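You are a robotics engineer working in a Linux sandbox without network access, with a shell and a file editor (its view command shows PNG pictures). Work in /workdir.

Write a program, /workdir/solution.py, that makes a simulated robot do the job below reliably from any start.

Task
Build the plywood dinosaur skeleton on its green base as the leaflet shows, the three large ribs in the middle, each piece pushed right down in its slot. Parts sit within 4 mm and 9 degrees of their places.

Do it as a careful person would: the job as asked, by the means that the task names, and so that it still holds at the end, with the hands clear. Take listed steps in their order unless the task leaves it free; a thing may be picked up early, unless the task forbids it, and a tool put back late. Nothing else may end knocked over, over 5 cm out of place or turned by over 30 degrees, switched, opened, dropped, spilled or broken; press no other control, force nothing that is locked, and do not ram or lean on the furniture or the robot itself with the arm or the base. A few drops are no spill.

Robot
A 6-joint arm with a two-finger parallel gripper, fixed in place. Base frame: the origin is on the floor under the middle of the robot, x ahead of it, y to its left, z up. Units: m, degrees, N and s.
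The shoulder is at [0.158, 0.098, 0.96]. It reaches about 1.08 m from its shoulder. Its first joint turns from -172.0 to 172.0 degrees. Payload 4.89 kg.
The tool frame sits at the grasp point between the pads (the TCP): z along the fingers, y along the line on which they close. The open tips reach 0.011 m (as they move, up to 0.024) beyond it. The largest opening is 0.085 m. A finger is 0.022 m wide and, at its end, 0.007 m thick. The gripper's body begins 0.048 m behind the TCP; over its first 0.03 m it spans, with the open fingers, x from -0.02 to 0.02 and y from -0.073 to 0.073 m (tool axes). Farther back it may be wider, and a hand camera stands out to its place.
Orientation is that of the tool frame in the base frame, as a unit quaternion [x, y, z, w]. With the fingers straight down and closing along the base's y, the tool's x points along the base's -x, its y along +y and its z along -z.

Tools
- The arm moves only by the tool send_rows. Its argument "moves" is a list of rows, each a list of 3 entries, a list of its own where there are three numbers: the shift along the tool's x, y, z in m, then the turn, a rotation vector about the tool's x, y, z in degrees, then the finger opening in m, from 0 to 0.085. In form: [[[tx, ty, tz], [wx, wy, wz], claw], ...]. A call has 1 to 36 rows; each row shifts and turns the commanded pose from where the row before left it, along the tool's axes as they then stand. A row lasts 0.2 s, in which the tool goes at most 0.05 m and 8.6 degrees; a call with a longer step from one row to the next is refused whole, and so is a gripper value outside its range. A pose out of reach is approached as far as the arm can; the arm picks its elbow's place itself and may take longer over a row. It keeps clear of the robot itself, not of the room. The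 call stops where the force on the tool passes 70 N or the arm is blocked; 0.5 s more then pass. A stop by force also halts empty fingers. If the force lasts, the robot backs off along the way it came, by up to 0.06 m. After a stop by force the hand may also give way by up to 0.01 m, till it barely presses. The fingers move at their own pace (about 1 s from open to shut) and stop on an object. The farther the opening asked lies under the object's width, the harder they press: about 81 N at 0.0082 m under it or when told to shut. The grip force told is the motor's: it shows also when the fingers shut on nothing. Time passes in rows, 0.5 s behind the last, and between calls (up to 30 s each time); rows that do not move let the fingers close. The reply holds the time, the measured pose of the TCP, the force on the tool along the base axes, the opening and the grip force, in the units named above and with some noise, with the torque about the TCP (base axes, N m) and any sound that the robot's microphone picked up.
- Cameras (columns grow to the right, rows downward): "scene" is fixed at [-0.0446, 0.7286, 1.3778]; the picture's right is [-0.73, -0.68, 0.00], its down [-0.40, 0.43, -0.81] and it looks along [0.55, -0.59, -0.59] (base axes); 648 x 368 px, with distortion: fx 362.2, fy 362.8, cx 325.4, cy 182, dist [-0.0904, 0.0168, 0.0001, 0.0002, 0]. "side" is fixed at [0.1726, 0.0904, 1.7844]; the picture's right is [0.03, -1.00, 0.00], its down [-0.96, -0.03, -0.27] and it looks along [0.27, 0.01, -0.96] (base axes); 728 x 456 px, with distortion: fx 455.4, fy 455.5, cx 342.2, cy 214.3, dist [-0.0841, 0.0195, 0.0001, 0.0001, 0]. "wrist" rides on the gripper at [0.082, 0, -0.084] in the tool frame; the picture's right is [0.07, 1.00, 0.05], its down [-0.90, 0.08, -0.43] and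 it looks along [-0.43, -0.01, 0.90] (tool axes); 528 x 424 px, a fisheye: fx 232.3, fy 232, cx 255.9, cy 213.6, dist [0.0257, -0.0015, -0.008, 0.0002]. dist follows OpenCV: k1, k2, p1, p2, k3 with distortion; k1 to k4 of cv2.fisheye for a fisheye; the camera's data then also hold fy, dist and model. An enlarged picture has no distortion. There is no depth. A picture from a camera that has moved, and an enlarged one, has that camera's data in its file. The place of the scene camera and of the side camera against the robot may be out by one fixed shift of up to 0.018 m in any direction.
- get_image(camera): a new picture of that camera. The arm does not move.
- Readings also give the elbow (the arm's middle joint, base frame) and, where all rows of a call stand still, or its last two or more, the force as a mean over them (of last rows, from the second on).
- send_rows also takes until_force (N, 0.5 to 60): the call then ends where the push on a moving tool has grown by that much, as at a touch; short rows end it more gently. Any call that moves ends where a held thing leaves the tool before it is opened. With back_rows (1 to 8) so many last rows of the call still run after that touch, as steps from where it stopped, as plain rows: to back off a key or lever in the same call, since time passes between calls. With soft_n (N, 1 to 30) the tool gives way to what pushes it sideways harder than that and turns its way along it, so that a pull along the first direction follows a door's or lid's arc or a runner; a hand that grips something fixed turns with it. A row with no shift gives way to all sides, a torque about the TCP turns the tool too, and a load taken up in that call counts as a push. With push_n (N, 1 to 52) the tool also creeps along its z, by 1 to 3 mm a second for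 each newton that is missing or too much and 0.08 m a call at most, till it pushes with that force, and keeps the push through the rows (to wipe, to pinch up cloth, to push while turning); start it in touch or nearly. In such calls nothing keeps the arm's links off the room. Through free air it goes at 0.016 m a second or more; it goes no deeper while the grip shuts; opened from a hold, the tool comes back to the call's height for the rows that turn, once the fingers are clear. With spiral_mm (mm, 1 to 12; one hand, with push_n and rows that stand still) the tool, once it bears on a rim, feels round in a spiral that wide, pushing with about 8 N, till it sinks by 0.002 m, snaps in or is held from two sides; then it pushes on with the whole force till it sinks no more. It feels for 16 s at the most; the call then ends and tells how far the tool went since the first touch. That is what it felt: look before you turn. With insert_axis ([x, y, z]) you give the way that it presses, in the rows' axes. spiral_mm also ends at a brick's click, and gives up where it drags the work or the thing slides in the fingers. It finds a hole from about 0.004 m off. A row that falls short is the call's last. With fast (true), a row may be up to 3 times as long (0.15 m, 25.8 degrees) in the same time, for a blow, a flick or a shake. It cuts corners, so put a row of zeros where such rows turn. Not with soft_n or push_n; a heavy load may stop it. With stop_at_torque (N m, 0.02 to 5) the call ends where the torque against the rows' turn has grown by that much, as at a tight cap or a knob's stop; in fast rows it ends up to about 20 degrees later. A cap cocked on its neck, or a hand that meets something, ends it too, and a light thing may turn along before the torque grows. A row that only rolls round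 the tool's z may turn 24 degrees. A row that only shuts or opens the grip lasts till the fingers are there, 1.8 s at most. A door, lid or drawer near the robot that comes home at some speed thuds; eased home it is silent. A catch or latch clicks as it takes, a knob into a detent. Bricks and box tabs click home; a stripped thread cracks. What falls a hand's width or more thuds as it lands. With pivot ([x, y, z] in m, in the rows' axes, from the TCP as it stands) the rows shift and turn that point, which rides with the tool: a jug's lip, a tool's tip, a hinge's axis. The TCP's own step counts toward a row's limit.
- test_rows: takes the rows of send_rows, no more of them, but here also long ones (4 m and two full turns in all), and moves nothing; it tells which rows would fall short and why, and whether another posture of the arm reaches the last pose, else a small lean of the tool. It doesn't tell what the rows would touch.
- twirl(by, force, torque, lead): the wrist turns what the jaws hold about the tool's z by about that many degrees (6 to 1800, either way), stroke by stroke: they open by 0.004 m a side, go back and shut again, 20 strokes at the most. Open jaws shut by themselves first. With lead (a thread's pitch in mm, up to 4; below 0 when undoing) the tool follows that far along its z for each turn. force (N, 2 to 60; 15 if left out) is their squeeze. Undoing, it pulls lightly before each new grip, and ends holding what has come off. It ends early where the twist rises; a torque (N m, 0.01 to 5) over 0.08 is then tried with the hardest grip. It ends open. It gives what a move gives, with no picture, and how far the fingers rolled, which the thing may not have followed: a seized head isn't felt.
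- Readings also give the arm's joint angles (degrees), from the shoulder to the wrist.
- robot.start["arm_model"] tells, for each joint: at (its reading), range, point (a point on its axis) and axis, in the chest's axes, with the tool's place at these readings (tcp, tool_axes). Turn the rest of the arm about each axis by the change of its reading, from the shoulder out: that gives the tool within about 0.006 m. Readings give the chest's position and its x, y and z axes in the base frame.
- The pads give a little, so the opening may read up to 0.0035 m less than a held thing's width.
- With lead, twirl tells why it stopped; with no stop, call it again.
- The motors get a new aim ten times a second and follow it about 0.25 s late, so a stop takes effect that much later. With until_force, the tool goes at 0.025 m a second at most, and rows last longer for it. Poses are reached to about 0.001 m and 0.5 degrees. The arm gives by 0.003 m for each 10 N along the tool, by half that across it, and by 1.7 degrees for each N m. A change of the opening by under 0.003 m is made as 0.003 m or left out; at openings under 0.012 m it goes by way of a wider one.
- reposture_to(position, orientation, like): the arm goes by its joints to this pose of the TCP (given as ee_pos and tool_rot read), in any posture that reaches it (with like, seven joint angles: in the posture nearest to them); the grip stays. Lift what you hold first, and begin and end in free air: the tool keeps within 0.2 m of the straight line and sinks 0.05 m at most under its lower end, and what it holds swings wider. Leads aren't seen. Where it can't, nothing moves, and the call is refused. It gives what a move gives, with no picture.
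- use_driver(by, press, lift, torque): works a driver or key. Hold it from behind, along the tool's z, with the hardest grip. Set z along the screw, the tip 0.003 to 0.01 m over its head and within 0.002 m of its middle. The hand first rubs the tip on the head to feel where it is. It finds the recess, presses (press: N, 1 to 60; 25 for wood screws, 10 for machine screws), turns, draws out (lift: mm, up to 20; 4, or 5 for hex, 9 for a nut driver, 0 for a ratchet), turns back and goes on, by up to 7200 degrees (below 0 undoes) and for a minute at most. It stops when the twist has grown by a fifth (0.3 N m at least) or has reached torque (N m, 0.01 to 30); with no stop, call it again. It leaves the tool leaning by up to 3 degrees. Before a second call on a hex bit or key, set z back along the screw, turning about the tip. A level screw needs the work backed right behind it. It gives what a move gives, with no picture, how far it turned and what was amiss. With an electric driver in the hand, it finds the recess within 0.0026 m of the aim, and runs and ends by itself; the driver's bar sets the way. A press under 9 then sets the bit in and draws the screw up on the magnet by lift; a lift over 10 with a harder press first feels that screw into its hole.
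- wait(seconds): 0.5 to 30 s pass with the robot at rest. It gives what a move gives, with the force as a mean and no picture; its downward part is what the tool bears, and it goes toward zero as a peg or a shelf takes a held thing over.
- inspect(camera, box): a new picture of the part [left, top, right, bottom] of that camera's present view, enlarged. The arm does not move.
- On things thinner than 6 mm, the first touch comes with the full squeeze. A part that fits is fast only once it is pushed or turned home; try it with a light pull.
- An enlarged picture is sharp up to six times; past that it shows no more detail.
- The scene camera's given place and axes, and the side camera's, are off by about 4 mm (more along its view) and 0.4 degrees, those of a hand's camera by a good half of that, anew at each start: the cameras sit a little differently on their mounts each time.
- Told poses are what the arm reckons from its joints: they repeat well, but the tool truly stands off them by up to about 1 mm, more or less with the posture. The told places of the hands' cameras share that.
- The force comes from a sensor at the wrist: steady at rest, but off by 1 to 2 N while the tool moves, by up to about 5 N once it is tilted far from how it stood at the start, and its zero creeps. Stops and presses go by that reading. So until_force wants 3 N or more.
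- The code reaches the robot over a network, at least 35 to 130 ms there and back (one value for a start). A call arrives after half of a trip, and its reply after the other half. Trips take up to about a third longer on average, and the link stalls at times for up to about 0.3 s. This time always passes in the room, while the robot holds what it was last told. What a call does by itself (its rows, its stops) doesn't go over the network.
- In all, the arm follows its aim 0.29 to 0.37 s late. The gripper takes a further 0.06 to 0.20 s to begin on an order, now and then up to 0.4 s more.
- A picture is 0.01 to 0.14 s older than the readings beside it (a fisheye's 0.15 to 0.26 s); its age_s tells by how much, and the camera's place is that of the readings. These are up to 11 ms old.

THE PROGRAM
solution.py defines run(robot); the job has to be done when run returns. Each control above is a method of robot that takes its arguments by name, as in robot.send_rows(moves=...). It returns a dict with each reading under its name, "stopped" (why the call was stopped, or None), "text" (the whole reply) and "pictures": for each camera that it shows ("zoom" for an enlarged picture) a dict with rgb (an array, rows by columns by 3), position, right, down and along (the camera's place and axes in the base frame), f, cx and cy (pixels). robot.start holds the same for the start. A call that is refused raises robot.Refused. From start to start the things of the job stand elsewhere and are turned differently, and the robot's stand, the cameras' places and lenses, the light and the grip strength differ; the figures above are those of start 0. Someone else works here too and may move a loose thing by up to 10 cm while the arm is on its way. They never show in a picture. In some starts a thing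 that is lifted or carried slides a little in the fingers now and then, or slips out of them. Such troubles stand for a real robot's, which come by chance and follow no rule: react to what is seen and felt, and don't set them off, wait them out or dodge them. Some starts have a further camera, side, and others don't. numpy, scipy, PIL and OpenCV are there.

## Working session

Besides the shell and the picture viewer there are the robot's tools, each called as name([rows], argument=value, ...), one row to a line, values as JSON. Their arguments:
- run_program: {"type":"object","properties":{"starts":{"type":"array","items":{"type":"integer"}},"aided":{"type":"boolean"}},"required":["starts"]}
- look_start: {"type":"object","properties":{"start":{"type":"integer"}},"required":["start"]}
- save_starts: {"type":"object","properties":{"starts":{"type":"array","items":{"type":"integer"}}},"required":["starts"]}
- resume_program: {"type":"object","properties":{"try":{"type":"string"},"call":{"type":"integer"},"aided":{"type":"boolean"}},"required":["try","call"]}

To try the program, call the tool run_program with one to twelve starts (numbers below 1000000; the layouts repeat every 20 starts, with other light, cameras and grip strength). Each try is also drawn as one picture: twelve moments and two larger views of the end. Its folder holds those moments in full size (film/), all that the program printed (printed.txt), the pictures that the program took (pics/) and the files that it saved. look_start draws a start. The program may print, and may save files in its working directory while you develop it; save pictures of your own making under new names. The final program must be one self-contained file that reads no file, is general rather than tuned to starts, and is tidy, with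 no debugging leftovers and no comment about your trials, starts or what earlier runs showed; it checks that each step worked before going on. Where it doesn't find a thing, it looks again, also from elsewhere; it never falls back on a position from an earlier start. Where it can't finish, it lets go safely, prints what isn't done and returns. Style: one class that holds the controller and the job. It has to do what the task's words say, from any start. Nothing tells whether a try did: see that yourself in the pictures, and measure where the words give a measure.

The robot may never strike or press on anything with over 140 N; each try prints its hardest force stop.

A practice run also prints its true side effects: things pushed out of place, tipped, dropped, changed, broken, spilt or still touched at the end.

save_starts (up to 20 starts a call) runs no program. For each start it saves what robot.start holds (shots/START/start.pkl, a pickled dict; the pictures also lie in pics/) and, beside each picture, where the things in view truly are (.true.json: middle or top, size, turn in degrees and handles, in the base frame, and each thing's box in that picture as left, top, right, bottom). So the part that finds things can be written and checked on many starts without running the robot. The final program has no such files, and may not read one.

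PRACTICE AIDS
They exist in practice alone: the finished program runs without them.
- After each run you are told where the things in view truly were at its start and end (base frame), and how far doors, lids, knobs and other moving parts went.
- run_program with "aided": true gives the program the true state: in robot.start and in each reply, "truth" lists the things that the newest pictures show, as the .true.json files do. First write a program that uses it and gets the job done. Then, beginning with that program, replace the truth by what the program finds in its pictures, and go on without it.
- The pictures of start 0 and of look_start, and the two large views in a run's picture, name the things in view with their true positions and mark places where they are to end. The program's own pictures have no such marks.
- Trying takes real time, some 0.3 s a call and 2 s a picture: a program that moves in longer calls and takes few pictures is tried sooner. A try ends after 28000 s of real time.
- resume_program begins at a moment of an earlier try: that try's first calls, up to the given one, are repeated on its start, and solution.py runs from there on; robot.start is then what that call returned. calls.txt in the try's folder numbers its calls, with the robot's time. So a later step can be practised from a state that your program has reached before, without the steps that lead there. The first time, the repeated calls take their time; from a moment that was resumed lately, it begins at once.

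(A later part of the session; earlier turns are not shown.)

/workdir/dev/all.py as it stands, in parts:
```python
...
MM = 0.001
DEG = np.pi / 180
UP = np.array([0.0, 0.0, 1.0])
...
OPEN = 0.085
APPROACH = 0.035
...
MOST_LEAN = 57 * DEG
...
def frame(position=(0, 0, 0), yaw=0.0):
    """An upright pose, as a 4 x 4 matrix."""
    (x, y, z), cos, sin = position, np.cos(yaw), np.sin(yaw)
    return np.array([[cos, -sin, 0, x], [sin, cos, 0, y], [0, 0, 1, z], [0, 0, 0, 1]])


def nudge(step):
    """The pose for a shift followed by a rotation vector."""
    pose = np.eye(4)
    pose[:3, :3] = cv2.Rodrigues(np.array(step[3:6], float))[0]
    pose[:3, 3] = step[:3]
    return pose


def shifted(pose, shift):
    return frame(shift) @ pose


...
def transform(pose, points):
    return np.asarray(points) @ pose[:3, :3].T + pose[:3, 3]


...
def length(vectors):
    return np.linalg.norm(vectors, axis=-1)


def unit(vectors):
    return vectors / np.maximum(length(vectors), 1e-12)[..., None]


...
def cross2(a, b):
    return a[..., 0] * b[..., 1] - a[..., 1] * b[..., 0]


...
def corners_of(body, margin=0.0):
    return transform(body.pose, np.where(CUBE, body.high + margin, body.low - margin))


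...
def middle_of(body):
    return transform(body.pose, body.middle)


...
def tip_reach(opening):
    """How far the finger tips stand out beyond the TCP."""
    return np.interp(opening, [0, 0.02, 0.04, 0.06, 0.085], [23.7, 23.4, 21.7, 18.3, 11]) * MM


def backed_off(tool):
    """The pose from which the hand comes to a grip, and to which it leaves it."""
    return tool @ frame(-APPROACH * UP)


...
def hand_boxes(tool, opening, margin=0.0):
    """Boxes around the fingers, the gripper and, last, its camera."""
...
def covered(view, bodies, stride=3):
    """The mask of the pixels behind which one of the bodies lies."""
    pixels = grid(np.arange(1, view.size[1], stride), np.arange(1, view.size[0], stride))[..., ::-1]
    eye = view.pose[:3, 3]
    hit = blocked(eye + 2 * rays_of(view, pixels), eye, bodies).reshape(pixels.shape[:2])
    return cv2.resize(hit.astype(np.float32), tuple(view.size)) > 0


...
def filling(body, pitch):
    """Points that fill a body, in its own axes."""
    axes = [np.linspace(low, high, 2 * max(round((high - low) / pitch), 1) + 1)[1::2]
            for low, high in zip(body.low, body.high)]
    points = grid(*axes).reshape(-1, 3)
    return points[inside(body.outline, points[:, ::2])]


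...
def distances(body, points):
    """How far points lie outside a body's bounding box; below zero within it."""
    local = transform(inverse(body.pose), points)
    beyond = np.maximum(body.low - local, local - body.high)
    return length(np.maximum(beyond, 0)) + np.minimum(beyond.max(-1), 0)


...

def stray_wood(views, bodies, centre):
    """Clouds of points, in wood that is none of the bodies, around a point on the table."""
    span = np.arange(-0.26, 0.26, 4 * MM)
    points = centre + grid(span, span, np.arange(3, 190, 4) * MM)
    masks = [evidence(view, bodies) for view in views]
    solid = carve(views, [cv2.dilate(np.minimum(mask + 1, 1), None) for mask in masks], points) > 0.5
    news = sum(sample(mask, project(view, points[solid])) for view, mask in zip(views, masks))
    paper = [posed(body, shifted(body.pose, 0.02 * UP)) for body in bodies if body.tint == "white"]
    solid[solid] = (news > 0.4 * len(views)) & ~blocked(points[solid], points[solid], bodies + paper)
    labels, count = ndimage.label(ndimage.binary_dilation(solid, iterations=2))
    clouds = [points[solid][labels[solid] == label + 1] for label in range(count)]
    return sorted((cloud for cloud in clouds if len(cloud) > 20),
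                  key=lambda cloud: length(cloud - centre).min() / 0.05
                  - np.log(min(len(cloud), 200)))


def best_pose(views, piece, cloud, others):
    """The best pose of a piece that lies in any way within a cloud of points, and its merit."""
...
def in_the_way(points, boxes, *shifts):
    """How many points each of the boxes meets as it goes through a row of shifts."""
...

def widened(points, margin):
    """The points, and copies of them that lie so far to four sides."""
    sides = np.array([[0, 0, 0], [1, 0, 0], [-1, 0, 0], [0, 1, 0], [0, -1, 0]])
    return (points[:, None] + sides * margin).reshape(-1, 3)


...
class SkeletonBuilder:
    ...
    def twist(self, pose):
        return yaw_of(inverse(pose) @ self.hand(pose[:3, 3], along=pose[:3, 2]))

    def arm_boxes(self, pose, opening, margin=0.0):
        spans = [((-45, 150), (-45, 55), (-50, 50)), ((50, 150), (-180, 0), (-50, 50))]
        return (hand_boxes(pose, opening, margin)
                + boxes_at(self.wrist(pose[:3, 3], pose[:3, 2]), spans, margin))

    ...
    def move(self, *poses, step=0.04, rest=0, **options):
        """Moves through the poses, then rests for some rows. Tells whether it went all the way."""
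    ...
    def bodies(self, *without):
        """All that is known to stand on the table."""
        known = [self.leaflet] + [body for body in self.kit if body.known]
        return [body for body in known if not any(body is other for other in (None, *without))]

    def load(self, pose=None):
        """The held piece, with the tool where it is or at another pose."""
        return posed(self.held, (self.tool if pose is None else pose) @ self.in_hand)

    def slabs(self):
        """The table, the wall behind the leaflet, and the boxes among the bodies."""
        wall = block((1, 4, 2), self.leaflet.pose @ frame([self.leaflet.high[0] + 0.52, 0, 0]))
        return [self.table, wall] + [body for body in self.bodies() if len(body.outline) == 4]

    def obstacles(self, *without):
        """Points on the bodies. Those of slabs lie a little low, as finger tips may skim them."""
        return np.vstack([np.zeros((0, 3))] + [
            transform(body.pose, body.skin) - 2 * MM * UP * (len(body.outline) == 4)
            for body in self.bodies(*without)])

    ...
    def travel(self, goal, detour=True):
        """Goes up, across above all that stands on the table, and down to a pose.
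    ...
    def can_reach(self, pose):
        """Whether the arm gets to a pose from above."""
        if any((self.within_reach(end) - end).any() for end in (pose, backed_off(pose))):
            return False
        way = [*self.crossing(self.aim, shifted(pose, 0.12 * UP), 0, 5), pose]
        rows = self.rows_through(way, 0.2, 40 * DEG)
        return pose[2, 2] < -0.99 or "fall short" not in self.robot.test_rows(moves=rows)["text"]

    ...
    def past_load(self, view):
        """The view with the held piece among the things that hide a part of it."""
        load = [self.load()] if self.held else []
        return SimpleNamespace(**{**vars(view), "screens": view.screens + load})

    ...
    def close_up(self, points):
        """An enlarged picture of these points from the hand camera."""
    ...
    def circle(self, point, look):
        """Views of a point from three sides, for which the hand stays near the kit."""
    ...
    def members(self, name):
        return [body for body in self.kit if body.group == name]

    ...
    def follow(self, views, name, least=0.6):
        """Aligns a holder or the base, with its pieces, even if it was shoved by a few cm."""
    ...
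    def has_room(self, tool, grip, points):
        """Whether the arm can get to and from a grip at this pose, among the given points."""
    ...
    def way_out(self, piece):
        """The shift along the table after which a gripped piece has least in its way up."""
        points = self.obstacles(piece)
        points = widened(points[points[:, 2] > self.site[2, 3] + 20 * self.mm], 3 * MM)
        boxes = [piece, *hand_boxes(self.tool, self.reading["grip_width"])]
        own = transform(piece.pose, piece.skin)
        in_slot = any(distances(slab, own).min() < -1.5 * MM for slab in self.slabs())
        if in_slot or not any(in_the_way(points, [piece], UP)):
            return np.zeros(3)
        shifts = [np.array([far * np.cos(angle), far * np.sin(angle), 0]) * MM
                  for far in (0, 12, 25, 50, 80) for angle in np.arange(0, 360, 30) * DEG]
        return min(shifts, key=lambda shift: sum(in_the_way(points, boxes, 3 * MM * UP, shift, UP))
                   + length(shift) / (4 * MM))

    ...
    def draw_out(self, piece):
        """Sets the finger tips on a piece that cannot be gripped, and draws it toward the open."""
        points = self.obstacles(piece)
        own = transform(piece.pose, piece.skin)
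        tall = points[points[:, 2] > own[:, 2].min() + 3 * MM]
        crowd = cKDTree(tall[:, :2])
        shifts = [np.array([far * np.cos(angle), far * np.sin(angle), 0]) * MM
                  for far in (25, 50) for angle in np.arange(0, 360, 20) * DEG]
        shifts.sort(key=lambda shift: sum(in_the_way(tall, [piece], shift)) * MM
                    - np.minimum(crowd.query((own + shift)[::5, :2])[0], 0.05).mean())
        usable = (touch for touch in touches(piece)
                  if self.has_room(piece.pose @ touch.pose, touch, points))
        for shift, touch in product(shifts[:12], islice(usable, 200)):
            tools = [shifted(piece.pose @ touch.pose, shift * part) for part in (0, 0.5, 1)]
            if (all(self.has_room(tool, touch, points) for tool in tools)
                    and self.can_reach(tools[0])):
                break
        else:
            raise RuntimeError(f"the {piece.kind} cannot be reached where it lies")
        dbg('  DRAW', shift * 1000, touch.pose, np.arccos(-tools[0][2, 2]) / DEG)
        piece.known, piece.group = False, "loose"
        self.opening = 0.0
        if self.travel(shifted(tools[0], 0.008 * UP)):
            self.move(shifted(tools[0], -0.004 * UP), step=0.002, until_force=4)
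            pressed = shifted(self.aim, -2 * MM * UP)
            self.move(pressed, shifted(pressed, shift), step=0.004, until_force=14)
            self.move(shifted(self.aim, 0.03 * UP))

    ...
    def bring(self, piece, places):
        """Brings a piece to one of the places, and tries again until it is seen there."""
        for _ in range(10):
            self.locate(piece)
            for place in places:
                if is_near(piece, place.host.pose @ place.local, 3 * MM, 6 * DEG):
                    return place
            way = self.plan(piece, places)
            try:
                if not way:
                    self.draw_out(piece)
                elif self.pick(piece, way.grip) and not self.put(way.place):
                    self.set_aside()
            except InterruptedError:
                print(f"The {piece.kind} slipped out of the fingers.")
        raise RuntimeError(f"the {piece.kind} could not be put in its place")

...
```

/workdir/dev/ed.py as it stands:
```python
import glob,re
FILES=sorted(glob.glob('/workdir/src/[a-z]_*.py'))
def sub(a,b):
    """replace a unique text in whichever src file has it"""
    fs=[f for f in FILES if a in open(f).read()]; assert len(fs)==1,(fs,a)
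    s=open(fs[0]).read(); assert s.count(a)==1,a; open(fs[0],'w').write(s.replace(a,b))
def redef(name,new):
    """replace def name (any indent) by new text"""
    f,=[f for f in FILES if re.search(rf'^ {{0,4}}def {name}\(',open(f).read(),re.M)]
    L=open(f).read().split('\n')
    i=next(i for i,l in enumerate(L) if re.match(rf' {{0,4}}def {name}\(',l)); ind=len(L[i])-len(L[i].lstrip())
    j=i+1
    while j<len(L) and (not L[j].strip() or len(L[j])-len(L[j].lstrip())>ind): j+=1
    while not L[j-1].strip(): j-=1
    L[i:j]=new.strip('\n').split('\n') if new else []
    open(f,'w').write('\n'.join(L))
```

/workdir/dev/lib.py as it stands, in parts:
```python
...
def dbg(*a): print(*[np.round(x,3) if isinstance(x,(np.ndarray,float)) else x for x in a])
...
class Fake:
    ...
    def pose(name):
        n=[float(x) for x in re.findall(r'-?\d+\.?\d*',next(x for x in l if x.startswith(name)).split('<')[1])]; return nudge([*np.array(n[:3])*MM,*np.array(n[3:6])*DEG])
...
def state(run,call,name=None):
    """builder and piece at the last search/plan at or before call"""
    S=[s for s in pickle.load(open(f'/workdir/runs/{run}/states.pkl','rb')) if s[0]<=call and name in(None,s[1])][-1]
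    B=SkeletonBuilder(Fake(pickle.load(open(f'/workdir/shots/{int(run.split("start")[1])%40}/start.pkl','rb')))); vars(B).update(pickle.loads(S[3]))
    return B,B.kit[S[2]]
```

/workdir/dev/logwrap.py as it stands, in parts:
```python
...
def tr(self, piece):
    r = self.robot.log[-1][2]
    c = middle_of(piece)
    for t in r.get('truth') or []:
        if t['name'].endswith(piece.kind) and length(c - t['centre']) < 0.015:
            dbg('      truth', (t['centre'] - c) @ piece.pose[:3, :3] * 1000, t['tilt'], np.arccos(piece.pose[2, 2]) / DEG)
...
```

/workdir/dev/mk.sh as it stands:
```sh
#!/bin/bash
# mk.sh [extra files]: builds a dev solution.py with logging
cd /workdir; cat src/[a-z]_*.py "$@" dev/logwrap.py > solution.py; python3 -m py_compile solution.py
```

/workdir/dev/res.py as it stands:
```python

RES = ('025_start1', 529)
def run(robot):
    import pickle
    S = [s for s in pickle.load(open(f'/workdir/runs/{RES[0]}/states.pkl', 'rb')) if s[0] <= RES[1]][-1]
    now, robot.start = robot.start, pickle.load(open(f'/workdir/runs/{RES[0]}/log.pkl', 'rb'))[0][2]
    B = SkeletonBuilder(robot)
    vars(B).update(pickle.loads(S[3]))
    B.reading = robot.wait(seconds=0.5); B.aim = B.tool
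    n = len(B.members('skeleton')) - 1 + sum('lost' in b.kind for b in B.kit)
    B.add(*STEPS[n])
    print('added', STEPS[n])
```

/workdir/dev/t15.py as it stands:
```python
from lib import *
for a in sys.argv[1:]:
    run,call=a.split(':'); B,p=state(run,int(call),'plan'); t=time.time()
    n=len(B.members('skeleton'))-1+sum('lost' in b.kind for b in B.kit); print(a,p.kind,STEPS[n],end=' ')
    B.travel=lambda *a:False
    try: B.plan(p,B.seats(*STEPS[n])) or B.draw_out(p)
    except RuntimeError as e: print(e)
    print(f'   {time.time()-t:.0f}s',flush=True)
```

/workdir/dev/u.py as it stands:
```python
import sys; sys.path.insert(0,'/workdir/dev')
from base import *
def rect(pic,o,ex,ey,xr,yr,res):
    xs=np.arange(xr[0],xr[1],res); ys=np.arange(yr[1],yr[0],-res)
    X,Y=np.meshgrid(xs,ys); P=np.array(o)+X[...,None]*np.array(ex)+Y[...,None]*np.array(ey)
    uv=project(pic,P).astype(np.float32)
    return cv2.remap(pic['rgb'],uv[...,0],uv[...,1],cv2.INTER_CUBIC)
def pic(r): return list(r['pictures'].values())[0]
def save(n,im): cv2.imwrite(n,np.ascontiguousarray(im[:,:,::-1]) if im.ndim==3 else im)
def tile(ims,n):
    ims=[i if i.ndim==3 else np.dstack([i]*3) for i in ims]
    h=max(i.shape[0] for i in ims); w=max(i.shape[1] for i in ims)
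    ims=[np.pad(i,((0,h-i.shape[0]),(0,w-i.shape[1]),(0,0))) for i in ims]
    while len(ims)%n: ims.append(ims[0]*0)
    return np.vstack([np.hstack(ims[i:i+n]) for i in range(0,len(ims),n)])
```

```bash
cd /workdir/dev; python3 - <<'E'
from ed import *
redef('touches','''def pushes(piece, direction):
    """Poses of the shut fingers behind a piece that is to go in a direction, the best first."""
    def flaw(way):
        return way[1] / 25 + abs(cross2(way[0] - own.mean(0), direction)) / (6 * MM)

    own = transform(piece.pose, piece.skin)
    tips = transform(piece.pose, filling(piece, 7 * MM)) - 0.015 * direction
    tips = tips[cKDTree(own[:, :2]).query(tips[:, :2])[0] > 5 * MM]
    ways = product(tips, (0, 25, 40, 54), range(0, 360, 30), range(0, 360, 90))
    for tip, lean, yaw, roll in sorted(ways, key=flaw):
        edge = bool(lean) * (7 if roll % 180 else 11) * MM
        tool = (frame(tip, yaw * DEG) @ nudge([0, 0, 0, 0, (180 - lean) * DEG, 0])
                @ frame([-edge, 0, -tip_reach(0)], roll * DEG))
        if not any(in_the_way(own, hand_boxes(tool, 0, 1 * MM), UP)):
            yield tool
''')
redef('draw_out','''    def best_push(self, piece):
        """Where the shut fingers begin and end a push that takes a piece toward the open."""
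        points = self.obstacles(piece)
        own = transform(piece.pose, piece.skin)
        tall = points[points[:, 2] > own[:, 2].min() + 3 * MM]
        crowd, shut = cKDTree(tall[:, :2]), SimpleNamespace(width=0.0, opening=0.0)

        def crowding(shift):
            return (sum(in_the_way(tall, [piece], shift)) * MM
                    - np.minimum(crowd.query((own + shift)[::5, :2])[0], 0.05).mean())

        for shift in sorted(level_shifts(25, 50), key=crowding)[:12]:
            stroke = shift + 5 * MM * unit(shift)
            for start in pushes(piece, unit(shift)):
                if (self.has_room(start, shut, points)
                        and not any(in_the_way(points, self.arm_boxes(start, 0, MM), stroke))
                        and self.can_reach(start)):
                    dbg('  DRAW', shift * 1000, start, np.arccos(-start[2, 2]) / DEG)
                    return start, shifted(start, stroke)
        raise RuntimeError(f"the {piece.kind} cannot be reached where it lies")

    def push_out(self, piece):
        """Pushes a piece out of a place where it cannot be gripped."""
        start, end = self.best_push(piece)
        piece.known, piece.group = False, "loose"
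        self.opening = 0.0
        if self.travel(shifted(start, 0.015 * UP)):
            self.move(start, end, step=0.004, until_force=5)
            self.move(start, shifted(start, 0.03 * UP), step=0.01)
''')
sub("self.draw_out(piece)","self.push_out(piece)")
sub('''        shifts = [np.array([far * np.cos(angle), far * np.sin(angle), 0]) * MM
                  for far in (0, 12, 25, 50, 80) for angle in np.arange(0, 360, 30) * DEG]
        return min(shifts, key=lambda shift: sum(in_the_way(points, boxes, 3 * MM * UP, shift, UP))
                   + length(shift) / (4 * MM))''','''        return min(level_shifts(0, 12, 25, 50, 80), key=lambda shift: length(shift) / (4 * MM)
                   + sum(in_the_way(points, boxes, 3 * MM * UP, shift, UP)))''')
sub('''def widened(''','''def level_shifts(*lengths):
    """Shifts along the table by so many mm, in all directions."""
    return [np.array([np.cos(angle), np.sin(angle), 0]) * far * MM
            for far in lengths for angle in np.arange(0, 360, 20) * DEG]


def widened(''')
E
sed -i 's/B.draw_out(p)/B.best_push(p)/' t15.py; python3 t15.py 025_start1:529 025_start1:512 025_start1:548 024_start7:842 025_start9:680
```

```text
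025_start1:529 small rib ('small rib', -44, 73, 90) the small rib cannot be reached where it lies
   28s
025_start1:512 small rib ('small rib', -44, 73, 90) the small rib cannot be reached where it lies
   28s
025_start1:548 tail bone ('tail bone', -94, 87, 90) the tail bone cannot be reached where it lies
   11s
024_start7:842 tail bone ('tail bone', -94, 87, 90) the tail bone cannot be reached where it lies
   14s
025_start9:680 small rib ('small rib', 44, 65, 90)   DRAW [50.  0.  0.] [[ 0.294  0.866  0.405  0.503]
 [ 0.509 -0.5    0.701  0.22 ]
 [ 0.809  0.    -0.588  0.786]
 [ 0.     0.     0.     1.   ]] 54.0
   17s
```

```bash
cd /workdir/dev; python3 - <<'E'
from ed import *
redef('has_room','''    def can_enter(self, tool, opening, width, points):
        """Whether the open hand can come along its axis to a pose, and shut to a width there."""
        if -tool[2, 2] < np.cos(MOST_LEAN) or abs(self.twist(tool)) > 166 * DEG:
            return False
        arm = self.arm_boxes(tool, opening, 1.2 * MM)
        corners = np.vstack([corners_of(box) for box in hand_boxes(tool, width) + arm[-2:]])
        return not (any(distances(slab, corners).min() < -1.5 * MM for slab in self.slabs())
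                    or any(in_the_way(points, arm, -APPROACH * tool[:3, 2], UP)))

    def has_room(self, tool, grip, points):
        """Whether the hand gets to a grip at this pose, and straight up or down with it."""
        boxes = self.arm_boxes(tool, grip.opening, 1.2 * MM) + hand_boxes(tool, grip.width)[:5:4]
        return (self.can_enter(tool, grip.opening, grip.width, points)
                and not any(in_the_way(points, boxes, UP)))
''')
sub("crowd, shut = cKDTree(tall[:, :2]), SimpleNamespace(width=0.0, opening=0.0)","crowd = cKDTree(tall[:, :2])")
sub("self.has_room(start, shut, points)","self.can_enter(start, 0, 0, points)")
sub('''        if self.travel(shifted(start, 0.015 * UP)):
            self.move(start, end, step=0.004, until_force=5)
            self.move(start, shifted(start, 0.03 * UP), step=0.01)''','''        if self.travel(backed_off(start)):
            if self.move(start, step=0.004, until_force=5):
                self.move(end, step=0.004, until_force=5)
                self.move(start, step=0.008)
            self.move(backed_off(start), step=0.01)''')
sub("in_the_way(own, hand_boxes(tool, 0, 1 * MM), UP)","in_the_way(own, hand_boxes(tool, 0, 1 * MM), -APPROACH * tool[:3, 2], UP)")
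E
python3 t15.py 025_start1:529 025_start1:512 025_start1:548 024_start7:842 025_start9:680; cd ..; dev/mk.sh dev/res.py
```

```text
025_start1:529 small rib ('small rib', -44, 73, 90) the small rib cannot be reached where it lies
   29s
025_start1:512 small rib ('small rib', -44, 73, 90)   DRAW [ -8.682 -49.24    0.   ] [[ 0.294  0.866  0.405  0.516]
 [ 0.509 -0.5    0.701  0.397]
 [ 0.809  0.    -0.588  0.776]
 [ 0.     0.     0.     1.   ]] 54.0
   15s
025_start1:548 tail bone ('tail bone', -94, 87, 90) the tail bone cannot be reached where it lies
   14s
024_start7:842 tail bone ('tail bone', -94, 87, 90) the tail bone cannot be reached where it lies
   17s
025_start9:680 small rib ('small rib', 44, 65, 90)   DRAW [ -8.682 -49.24    0.   ] [[ 0.294  0.866  0.405  0.538]
 [ 0.509 -0.5    0.701  0.22 ]
 [ 0.809  0.    -0.588  0.786]
 [ 0.     0.     0.     1.   ]] 54.0
   15s
```

resume_program(try="025_start1", call=528, aided=true)

```text
start 1: the program ran to its end; ended at 996 s after 13 calls; force stops 0; side effects: none; picture: runs/027_start1/film.png
truly, at the start (base frame, m): small leg frame middle [0.195, 0.69, 0.792], turned 135.0 degrees; large leg frame middle [0.235, 0.73, 0.797], turned 135.0 degrees; large rib middle [0.639, 0.294, 0.786], turned 115.0 degrees; large rib middle [0.676, 0.213, 0.786], turned 115.0 degrees; large rib middle [0.708, 0.277, 0.786], turned 115.0 degrees; small rib middle [0.588, 0.271, 0.777], turned 115.0 degrees; small rib middle [0.626, 0.19, 0.777], turned 115.0 degrees; tail bone middle [0.531, 0.263, 0.762], turned 115.0 degrees; tail bone middle [0.556, 0.207, 0.762], turned 115.0 degrees; tail bone middle [0.582, 0.151, 0.762], turned 115.0 degrees; neck frill middle [0.156, 0.65, 0.779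], turned 135.0 degrees; horn piece middle [0.158, 0.57, 0.768], turned 135.0 degrees; dinosaur skull middle [0.285, 0.853, 0.758], turned -60.0 degrees; dinosaur backbone middle [0.325, 0.374, 0.783], turned -53.0 degrees; leg holder middle [0.176, 0.67, 0.743], turned -45.0 degrees; backbone holder middle [0.324, 0.374, 0.774], turned -53.0 degrees
truly, at the end (base frame, m): small leg frame middle [0.403, 0.539, 0.791], turned -142.0 degrees; large leg frame middle [0.479, 0.443, 0.796], turned -142.0 degrees; large rib middle [0.428, 0.507, 0.827], turned -142.0 degrees; large rib middle [0.441, 0.491, 0.83], turned 38.0 degrees; large rib middle [0.453, 0.475, 0.831], turned -142.0 degrees; small rib middle [0.415, 0.523, 0.832], turned -142.0 degrees; small rib middle [0.496, 0.408, 0.753], turned 87.0 degrees; tail bone middle [0.531, 0.263, 0.762], turned 115.0 degrees; tail bone middle [0.556, 0.207, 0.762], turned 115.0 degrees; tail bone middle [0.582, 0.151, 0.762], turned 115.0 degrees; neck frill middle [0.156, 0.651, 0.779], turned 136.0 degrees; horn piece middle [0.158, 0.571, 0.768], turned 136.0 degrees; dinosaur skull middle [0.285, 0.853, 0.758], turned -60.0 degrees; dinosaur backbone middle [0.441, 0.49, 0.82], turned -52.0 degrees; skeleton base middle [0.441, 0.491, 0.743], turned -52.0 degrees; rib holder middle [0.632, 0.242, 0.743], turned -65.0 degrees
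Traceback (most recent call last):
  File "solution.py", line 1731, in run
    try: _run(w)
         ~~~~^^^
  File "solution.py", line 1716, in run
    B.add(*STEPS[n])
    ~~~~~^^^^^^^^^^^
  File "solution.py", line 1668, in add
    seat = self.bring(piece, self.seats(kind, x, z, turn))
  File "solution.py", line 1633, in bring
    self.push_out(piece)
    ~~~~~~~~~~~~~^^^^^^^
  File "solution.py", line 1509, in push_out
    start, end = self.best_push(piece)
                 ~~~~~~~~~~~~~~^^^^^^^
  File "solution.py", line 1505, in best_push
    raise RuntimeError(f"the {piece.kind} cannot be reached where it lies")
RuntimeError: the small rib cannot be reached where it lies
```

```bash
cd /workdir/dev; cat > t33.py <<'E'
from lib import *
from collections import Counter
for a in sys.argv[1:]:
  run,call=a.split(':'); B,piece=state(run,int(call),'plan')
  points = B.obstacles(piece)
  own = transform(piece.pose, piece.skin)
  tall = points[points[:, 2] > own[:, 2].min() + 3 * MM]
  crowd = cKDTree(tall[:, :2])
  key=lambda shift: sum(in_the_way(tall, [piece], shift)) * MM- np.minimum(crowd.query((own + shift)[::5, :2])[0], 0.05).mean()
  print(a,key(np.zeros(3)))
  for s in sorted(level_shifts(25,50),key=key)[:20]:
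    C=Counter()
    for t in pushes(piece,unit(s)):
        arm=B.arm_boxes(t,0,1.2*MM); corners = np.vstack([corners_of(box) for box in hand_boxes(t, 0) + arm[-2:]])
        if abs(B.twist(t))>166*DEG: C['twist']+=1
        elif any(distances(slab, corners).min() < -1.5 * MM for slab in B.slabs()): C['slab']+=1
        elif any(in_the_way(points,arm,-1e-4*t[:3,2])): C['there']+=1
        elif any(in_the_way(points,arm,-APPROACH*t[:3,2])): C['back']+=1
        elif any(in_the_way(points,arm,-APPROACH*t[:3,2],UP)): C['up' if any(in_the_way(points,arm,-0.08*t[:3,2],UP)) else 'up35']+=1
        elif any(in_the_way(points,arm,s+5*MM*unit(s))): C['stroke']+=1
        elif not B.can_reach(t): C['reach']+=1
        else: C['ok']+=1
    print((s@B.base.pose[:3,:3]*1000).round(),round(key(s),4),dict(C))
E
python3 t33.py 025_start1:529
```

```text
025_start1:529 -0.011867040643022107
[-18.  46.  -0.] -0.0411 {'there': 539, 'twist': 43, 'slab': 110, 'stroke': 4}
[-33.  37.  -0.] -0.0374 {'there': 670, 'twist': 76, 'slab': 151, 'stroke': 1}
[-1. 50. -0.] -0.0366 {'there': 304, 'twist': 31, 'slab': 61, 'stroke': 6}
[-16. -47.   0.] -0.0324 {'there': 401, 'twist': 56, 'stroke': 38, 'slab': 67}
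[  1. -50.   0.] -0.0285 {'there': 609, 'twist': 81, 'stroke': 91, 'slab': 95}
[-31. -39.   0.] -0.0283 {'there': 256, 'twist': 29, 'slab': 41, 'stroke': 10}
[-44.  24.  -0.] -0.0276 {'there': 838, 'twist': 104, 'slab': 178}
[16. 47. -0.] -0.0262 {'there': 309, 'twist': 35, 'stroke': 14, 'slab': 58}
[-9. 23. -0.] -0.0237 {'there': 539, 'twist': 43, 'slab': 110, 'stroke': 4}
[-1. 25. -0.] -0.0228 {'there': 304, 'twist': 31, 'slab': 61, 'stroke': 6}
[-17.  19.  -0.] -0.0222 {'there': 670, 'twist': 76, 'slab': 151, 'stroke': 1}
[ 8. 24. -0.] -0.0191 {'there': 309, 'twist': 35, 'stroke': 14, 'slab': 58}
[-22.  12.  -0.] -0.0187 {'there': 838, 'twist': 104, 'slab': 178}
[-43. -26.   0.] -0.0187 {'there': 347, 'twist': 45, 'slab': 72}
[-49.   7.  -0.] -0.017 {'there': 858, 'twist': 96, 'slab': 170}
[ -8. -24.   0.] -0.0162 {'there': 401, 'twist': 56, 'stroke': 29, 'slab': 67, 'ok': 9}
[  1. -25.   0.] -0.0151 {'there': 609, 'twist': 81, 'stroke': 84, 'slab': 95, 'ok': 7}
[-25.   4.  -0.] -0.0148 {'there': 858, 'twist': 96, 'slab': 170}
[-15. -20.   0.] -0.0147 {'there': 256, 'twist': 29, 'slab': 41, 'stroke': 7, 'ok': 3}
[-49. -10.  -0.] -0.0126 {'there': 576, 'twist': 75, 'slab': 133}
```

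```bash
cd /workdir/dev; python3 - <<'E'
from ed import *
sub("key=crowding)[:12]:","key=crowding)[:20]:")
E
cd ..; dev/mk.sh dev/res.py
```

```text
(no output)
```

resume_program(try="025_start1", call=528, aided=true)

```text
start 1: the program ran to its end; ended at 1275 s after 196 calls; force stops 0; side effects: none; picture: runs/028_start1/film.png
truly, at the start (base frame, m): small leg frame middle [0.195, 0.69, 0.792], turned 135.0 degrees; large leg frame middle [0.235, 0.73, 0.797], turned 135.0 degrees; large rib middle [0.639, 0.294, 0.786], turned 115.0 degrees; large rib middle [0.676, 0.213, 0.786], turned 115.0 degrees; large rib middle [0.708, 0.277, 0.786], turned 115.0 degrees; small rib middle [0.588, 0.271, 0.777], turned 115.0 degrees; small rib middle [0.626, 0.19, 0.777], turned 115.0 degrees; tail bone middle [0.531, 0.263, 0.762], turned 115.0 degrees; tail bone middle [0.556, 0.207, 0.762], turned 115.0 degrees; tail bone middle [0.582, 0.151, 0.762], turned 115.0 degrees; neck frill middle [0.156, 0.65, 0.779], turned 135.0 degrees; horn piece middle [0.158, 0.57, 0.768], turned 135.0 degrees; dinosaur skull middle [0.285, 0.853, 0.758], turned -60.0 degrees; dinosaur backbone middle [0.325, 0.374, 0.783], turned -53.0 degrees; leg holder middle [0.176, 0.67, 0.743], turned -45.0 degrees; backbone holder middle [0.324, 0.374, 0.774], turned -53.0 degrees
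truly, at the end (base frame, m): small leg frame middle [0.404, 0.54, 0.791], turned -141.0 degrees; large leg frame middle [0.481, 0.444, 0.796], turned -141.0 degrees; large rib middle [0.429, 0.508, 0.827], turned -141.0 degrees; large rib middle [0.442, 0.492, 0.83], turned 39.0 degrees; large rib middle [0.455, 0.476, 0.831], turned -141.0 degrees; small rib middle [0.417, 0.524, 0.832], turned -141.0 degrees; small rib middle [0.468, 0.461, 0.839], turned 39.0 degrees; tail bone middle [0.531, 0.263, 0.762], turned 115.0 degrees; tail bone middle [0.556, 0.207, 0.762], turned 115.0 degrees; tail bone middle [0.582, 0.151, 0.762], turned 115.0 degrees; neck frill middle [0.156, 0.651, 0.779], turned 136.0 degrees; horn piece middle [0.158, 0.571, 0.768], turned 136.0 degrees; dinosaur skull middle [0.285, 0.853, 0.758], turned -60.0 degrees; dinosaur backbone middle [0.443, 0.491, 0.82], turned -51.0 degrees; skeleton base middle [0.442, 0.492, 0.743], turned -51.0 degrees; leaflet middle [0.532, 0.67, 0.865], turned -48.0 degrees
added ('small rib', -44, 73, 90)
```

```bash
cd /workdir/dev; grep -v -E "miss|held|slid|holder" ../runs/028_start1/dbg.txt | cut -c1-150 | head -50
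```

```text
STEP small rib 969.6 2
   fit base 8 0.9636 <0.1 -0.1 0.0 | 0.0 -0.0 -0.0>
   cloud 386 [0.5, 0.407, 0.762] 889 [0.498, 0.406, 0.762]
   poses small rib 2.416 [0.898, 0.9, 0.899, 0.901]
FOUND small rib 0.9006 <531.6 405.5 753.4 | 67.9 -71.7 -72.0>
      truth [-0.312, -0.385, 0.032] 90 90.07
  DRAW [23.492, 8.551, 0.0] <464.2 381.4 776.1 | -121.8 -70.3 -62.1> 54
   fit base 8 0.9529 <-0.0 -1.7 -0.0 | 0.0 -0.0 0.7>
   cloud 466 [0.52, 0.42, 0.76] 949 [0.518, 0.42, 0.76]
   poses small rib 2.977 [0.914]
FOUND small rib 0.9142 <549.6 419.6 753.3 | 69.3 -69.2 -69.3>
      truth [0.581, -0.341, -0.122] 90 89.95
  DRAW [12.5, 21.651, 0.0] <547.0 419.7 776.0 | 76.4 -132.4 -48.2> 40
   fit base 8 0.9342 <0.0 0.1 0.1 | -0.0 -0.0 0.0>
   cloud 603 [0.524, 0.43, 0.761] 1163 [0.524, 0.43, 0.761]
   poses small rib 2.812 [0.933]
FOUND small rib 0.9326 <558.1 439.0 753.3 | 74.5 -59.5 -60.0>
      truth [0.053, -0.615, 0.287] 90 89.54
  plan flat w58 at[ 0 16] l27/27 f8.7 c23
  shut 0.0588 0.05798 [-0.9, 1.1, 1.0] <0.8 0.1 -0.2 | 0.1 -0.1 -0.1> lean 27.46 twist -17.86 17.9
  way out [61.284, -51.423, 0.0]
      truth [0.573, -0.575, -0.512] 90 89.59
      truth [-0.044, -0.377, -1.052] 90 89.61
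  in (0, 0) <-0.3 0.2 -1.0 | -0.0 -0.1 0.1> [-0.7, 0.0, 1.6]
   pushed 0.9219 0.8922
   fit base 8 0.9586 <-0.2 -0.4 -0.0 | 0.0 0.0 -0.1>
   cloud 330 [0.255, 0.514, 0.744] 643 [0.255, 0.515, 0.744]
   poses small rib 3.558 [0.955]
FOUND small rib 0.9552 <281.1 540.3 738.1 | 85.0 -35.4 -35.4>
      truth [0.268, 0.923, -0.098] 90 90.11
  plan seat w13 at[ 0 62] l36/54 f4.5 c12
  shut 0.0127 0.01298 [1.4, -1.4, 4.8] <-0.9 0.3 -0.5 | -0.0 -0.1 0.0> lean 36.11 twist -12.35 12.4
      truth [0.21, -0.159, -0.536] 0 0.3099
   fit base 8 0.9516 <0.1 -0.1 0.0 | -0.0 -0.0 -0.1>
      truth [0.174, 0.248, -0.434] 0 0.1123
   fit base 8 0.9709 <0.3 0.0 0.1 | -0.0 -0.0 0.0>
  in (0, 0) <0.1 0.3 0.2 | 0.1 0.7 -0.2> [0.1, 0.7, 3.2]
   pushed 0.6 0.619
   fit small rib 1 0.8361 <-0.1 -0.0 -0.0 | -0.4 0.0 0.3>
      truth [-0.313, -0.054, -0.082] 0 0.3991
```

```bash
cd /workdir/dev; python3 - <<'E'
from ed import *
redef('search','''    def sightings(self, piece):
        """Where a lost piece may be: close-ups, a cloud of points, and the bodies around it."""
        def on_table(point):
            return np.append(point[:2], self.site[2, 3])

        last, radius = on_table(middle_of(piece)), length(piece.high - piece.low) / 2 + 0.03
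        centres = list(transform(self.site, [[0, y, 0] for y in (-0.6, -0.3, 0, 0.3, 0.6)]))
        centres.sort(key=lambda centre: length(centre - last))
        for centre in [last] * (piece.pose is not piece.drawn) + centres:
            views = self.circle(centre, self.glance)
            for name in {body.group for body in self.bodies(self.leaflet)
                         if length(middle_of(body) - centre) < 0.25} - {"loose"}:
                self.follow(views, name, 0.7)
            for hint in stray_wood(views, self.bodies(), centre)[:4]:
                spot = hint.mean(0)
                views = self.circle(spot, lambda: self.close_up(widened(hint, 0.05)))
                cloud = np.vstack([hint, *stray_wood(views, self.bodies(), on_table(spot))])
                yield views, cloud[length(cloud - spot) < radius], self.bodies()

        # On the wooden holder, a piece stands out by its shade alone.
        plate = self.members("backbone holder")[0]
        views = self.circle(middle_of(plate), lambda: self.close_up(corners_of(plate, 0.03)))
        for view in views:
            blank_out(view, plate)
        others = [*self.bodies(plate), changed(plate, tint="black")]
        for cloud in stray_wood(views, others, on_table(middle_of(plate)))[:4]:
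            yield views, cloud, others

    def search(self, piece):
        """Finds a piece that may lie in any way, beginning where it last was."""
        piece.known, piece.group = False, "loose"
        self.opening = OPEN
        for views, cloud, others in self.sightings(piece):
            dbg('   cloud', len(cloud), cloud.mean(0))
            merit, pose = best_pose(views, piece, cloud, others)
            if merit > 0.68:
                piece.pose, piece.known = pose, True
                dbg('FOUND', piece.kind, merit, pose); tr(self, piece)
                return
        raise RuntimeError(f"the {piece.kind} was not found")
''')
redef('posed','''def changed(thing, **changes):
    return SimpleNamespace(**{**vars(thing), **changes})


def posed(thing, pose):
    return changed(thing, pose=pose)
''')
sub('''        load = [self.load()] if self.held else []
        return SimpleNamespace(**{**vars(view), "screens": view.screens + load})''','''        return changed(view, screens=[*view.screens, self.load()]) if self.held else view''')
sub('''def stray_wood(''','''def blank_out(view, body):
    """Takes the wood's tint from the pixels on a body that have its prevailing colour."""
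    mask = ndimage.binary_dilation(covered(view, [body]), iterations=3)
    colours = np.log(view.rgb[mask] + 10)
    difference = length(colours - np.median(colours, axis=0))
    view.tints["wood"][mask] = np.minimum(view.tints["wood"][mask], difference - 0.2)


def stray_wood(''')
E
sed -i "s/^RES = .*/RES = ('024_start10', 880)/" res.py; cd ..; dev/mk.sh dev/res.py
```

```text
(no output)
```

resume_program(try="024_start10", call=879, aided=true)

```text
start 10: the program ran to its end; ended at 1475 s after 146 calls; force stops 0; side effects: none; picture: runs/029_start10/film.png
truly, at the start (base frame, m): small leg frame middle [0.105, 0.695, 0.803], turned 155.0 degrees; large leg frame middle [0.129, 0.746, 0.808], turned 155.0 degrees; large rib middle [0.584, 0.36, 0.798], turned 140.0 degrees; large rib middle [0.653, 0.302, 0.798], turned 140.0 degrees; large rib middle [0.655, 0.374, 0.798], turned 140.0 degrees; small rib middle [0.548, 0.317, 0.788], turned 140.0 degrees; small rib middle [0.617, 0.259, 0.788], turned 140.0 degrees; tail bone middle [0.499, 0.285, 0.773], turned 140.0 degrees; tail bone middle [0.546, 0.245, 0.773], turned 140.0 degrees; tail bone middle [0.593, 0.205, 0.773], turned 140.0 degrees; neck frill middle [0.081, 0.644, 0.79], turned 155.0 degrees; horn piece middle [0.109, 0.568, 0.779], turned 155.0 degrees; dinosaur skull middle [0.264, 0.821, 0.769], turned -150.0 degrees; dinosaur backbone middle [0.283, 0.388, 0.794], turned -34.0 degrees; backbone holder middle [0.282, 0.388, 0.785], turned -34.0 degrees; skeleton base middle [0.369, 0.516, 0.754], turned -60.0 degrees
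truly, at the end (base frame, m): small leg frame middle [0.336, 0.571, 0.802], turned 31.0 degrees; large leg frame middle [0.399, 0.464, 0.807], turned 31.0 degrees; large rib middle [0.357, 0.535, 0.839], turned 30.0 degrees; large rib middle [0.368, 0.517, 0.842], turned 30.0 degrees; large rib middle [0.378, 0.5, 0.843], turned -150.0 degrees; small rib middle [0.347, 0.553, 0.844], turned 30.0 degrees; small rib middle [0.389, 0.482, 0.851], turned -150.0 degrees; tail bone middle [0.413, 0.441, 0.849], turned 30.0 degrees; tail bone middle [0.424, 0.422, 0.838], turned 30.0 degrees; tail bone middle [0.594, 0.206, 0.773], turned 139.0 degrees; neck frill middle [0.081, 0.644, 0.79], turned 155.0 degrees; horn piece middle [0.109, 0.568, 0.779], turned 155.0 degrees; dinosaur skull middle [0.264, 0.821, 0.769], turned -150.0 degrees; dinosaur backbone middle [0.368, 0.517, 0.832], turned -60.0 degrees; skeleton base middle [0.368, 0.518, 0.754], turned -60.0 degrees; backbone holder middle [0.283, 0.389, 0.785], turned -34.0 degrees
added ('tail bone', -118, 76, 90)
```

```bash
cd /workdir/dev; grep -v -E "miss|held|slid|  fit" ../runs/029_start10/dbg.txt | cut -c1-150 | head -50
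```

```text
STEP tail bone 1212 2
   cloud 6341 [-0.301, 0.92, 0.776]
   poses tail bone 3.228 [0.215, 0.241, 0.231, 0.267, 0.229, 0.25, 0.208, 0.239, 0.265, 0.212, 0.223, 0.268]
   cloud 259 [-0.157, 1.031, 0.759]
   poses tail bone 0.356 [0.414, 0.333, 0.364]
   cloud 64 [-0.185, 0.956, 0.756]
   poses tail bone 0 [0.5, 0.249, 0.27, 0.249, 0.323, 0.275, 0.223, 0.208, 0.205, 0.247, 0.324, 0.288]
   cloud 227 [-0.216, 1.008, 0.851]
   poses tail bone 0.629 [0.312, 0.325, 0.279, 0.29, 0.276, 0.311, 0.29, 0.325, 0.307, 0.295, 0.291, 0.273]
   cloud 577 [0.296, 0.379, 0.769]
   poses tail bone 3.098 [0.798, 0.402, 0.378, 0.798, 0.438, 0.441]
FOUND tail bone 0.7983 <285.9 378.6 756.6 | -77.1 55.0 -55.0>
      truth [-0.423, -0.307, 0.886] 90 89.88
  plan flat w23 at[-10  10] l9/9 f7.0 c19
  shut 0.0232 0.02333 [-1.0, -0.4, 3.6] <0.1 0.5 -0.4 | 0.2 0.1 0.0> lean 9.03 twist -80.95 80.9
      truth [-0.23, 0.331, 1.044] 90 89.5
      truth [0.302, -0.622, 0.939] 90 89.84
  in (0, 0) <0.0 0.7 0.4 | -0.0 -0.2 -0.3> [-0.8, 0.2, 1.4]
   pushed 0.7973 0.7973
   cloud 403 [0.212, 0.525, 0.756]
   poses tail bone 3.7 [0.936]
FOUND tail bone 0.9359 <212.0 507.5 749.1 | -0.0 -127.4 -126.8>
      truth [-0.069, 0.048, 0.932] 90 90.26
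  plan seat w39 at[ 0 16] l45/45 f4.5 c12
  shut 0.0392 0.03926 [1.2, 2.3, 0.7] <0.2 0.6 -0.9 | 0.1 -0.0 -0.0> lean 45.26 twist 16.8 -16.8
      truth [0.304, 0.381, 0.804] 0 0.3269
      truth [-0.078, -0.436, 0.228] 0 0.4775
  in (0, 0) <1.1 -0.1 1.9 | 0.0 -0.2 -0.2> [-1.1, -2.6, 4.9]
   pushed 0.7722 0.5968
      truth [-0.22, -0.551, -0.861] 0 0.182
```

```bash
cd /workdir; dev/mk.sh dev/drop.py
```

```text
(no output)
```

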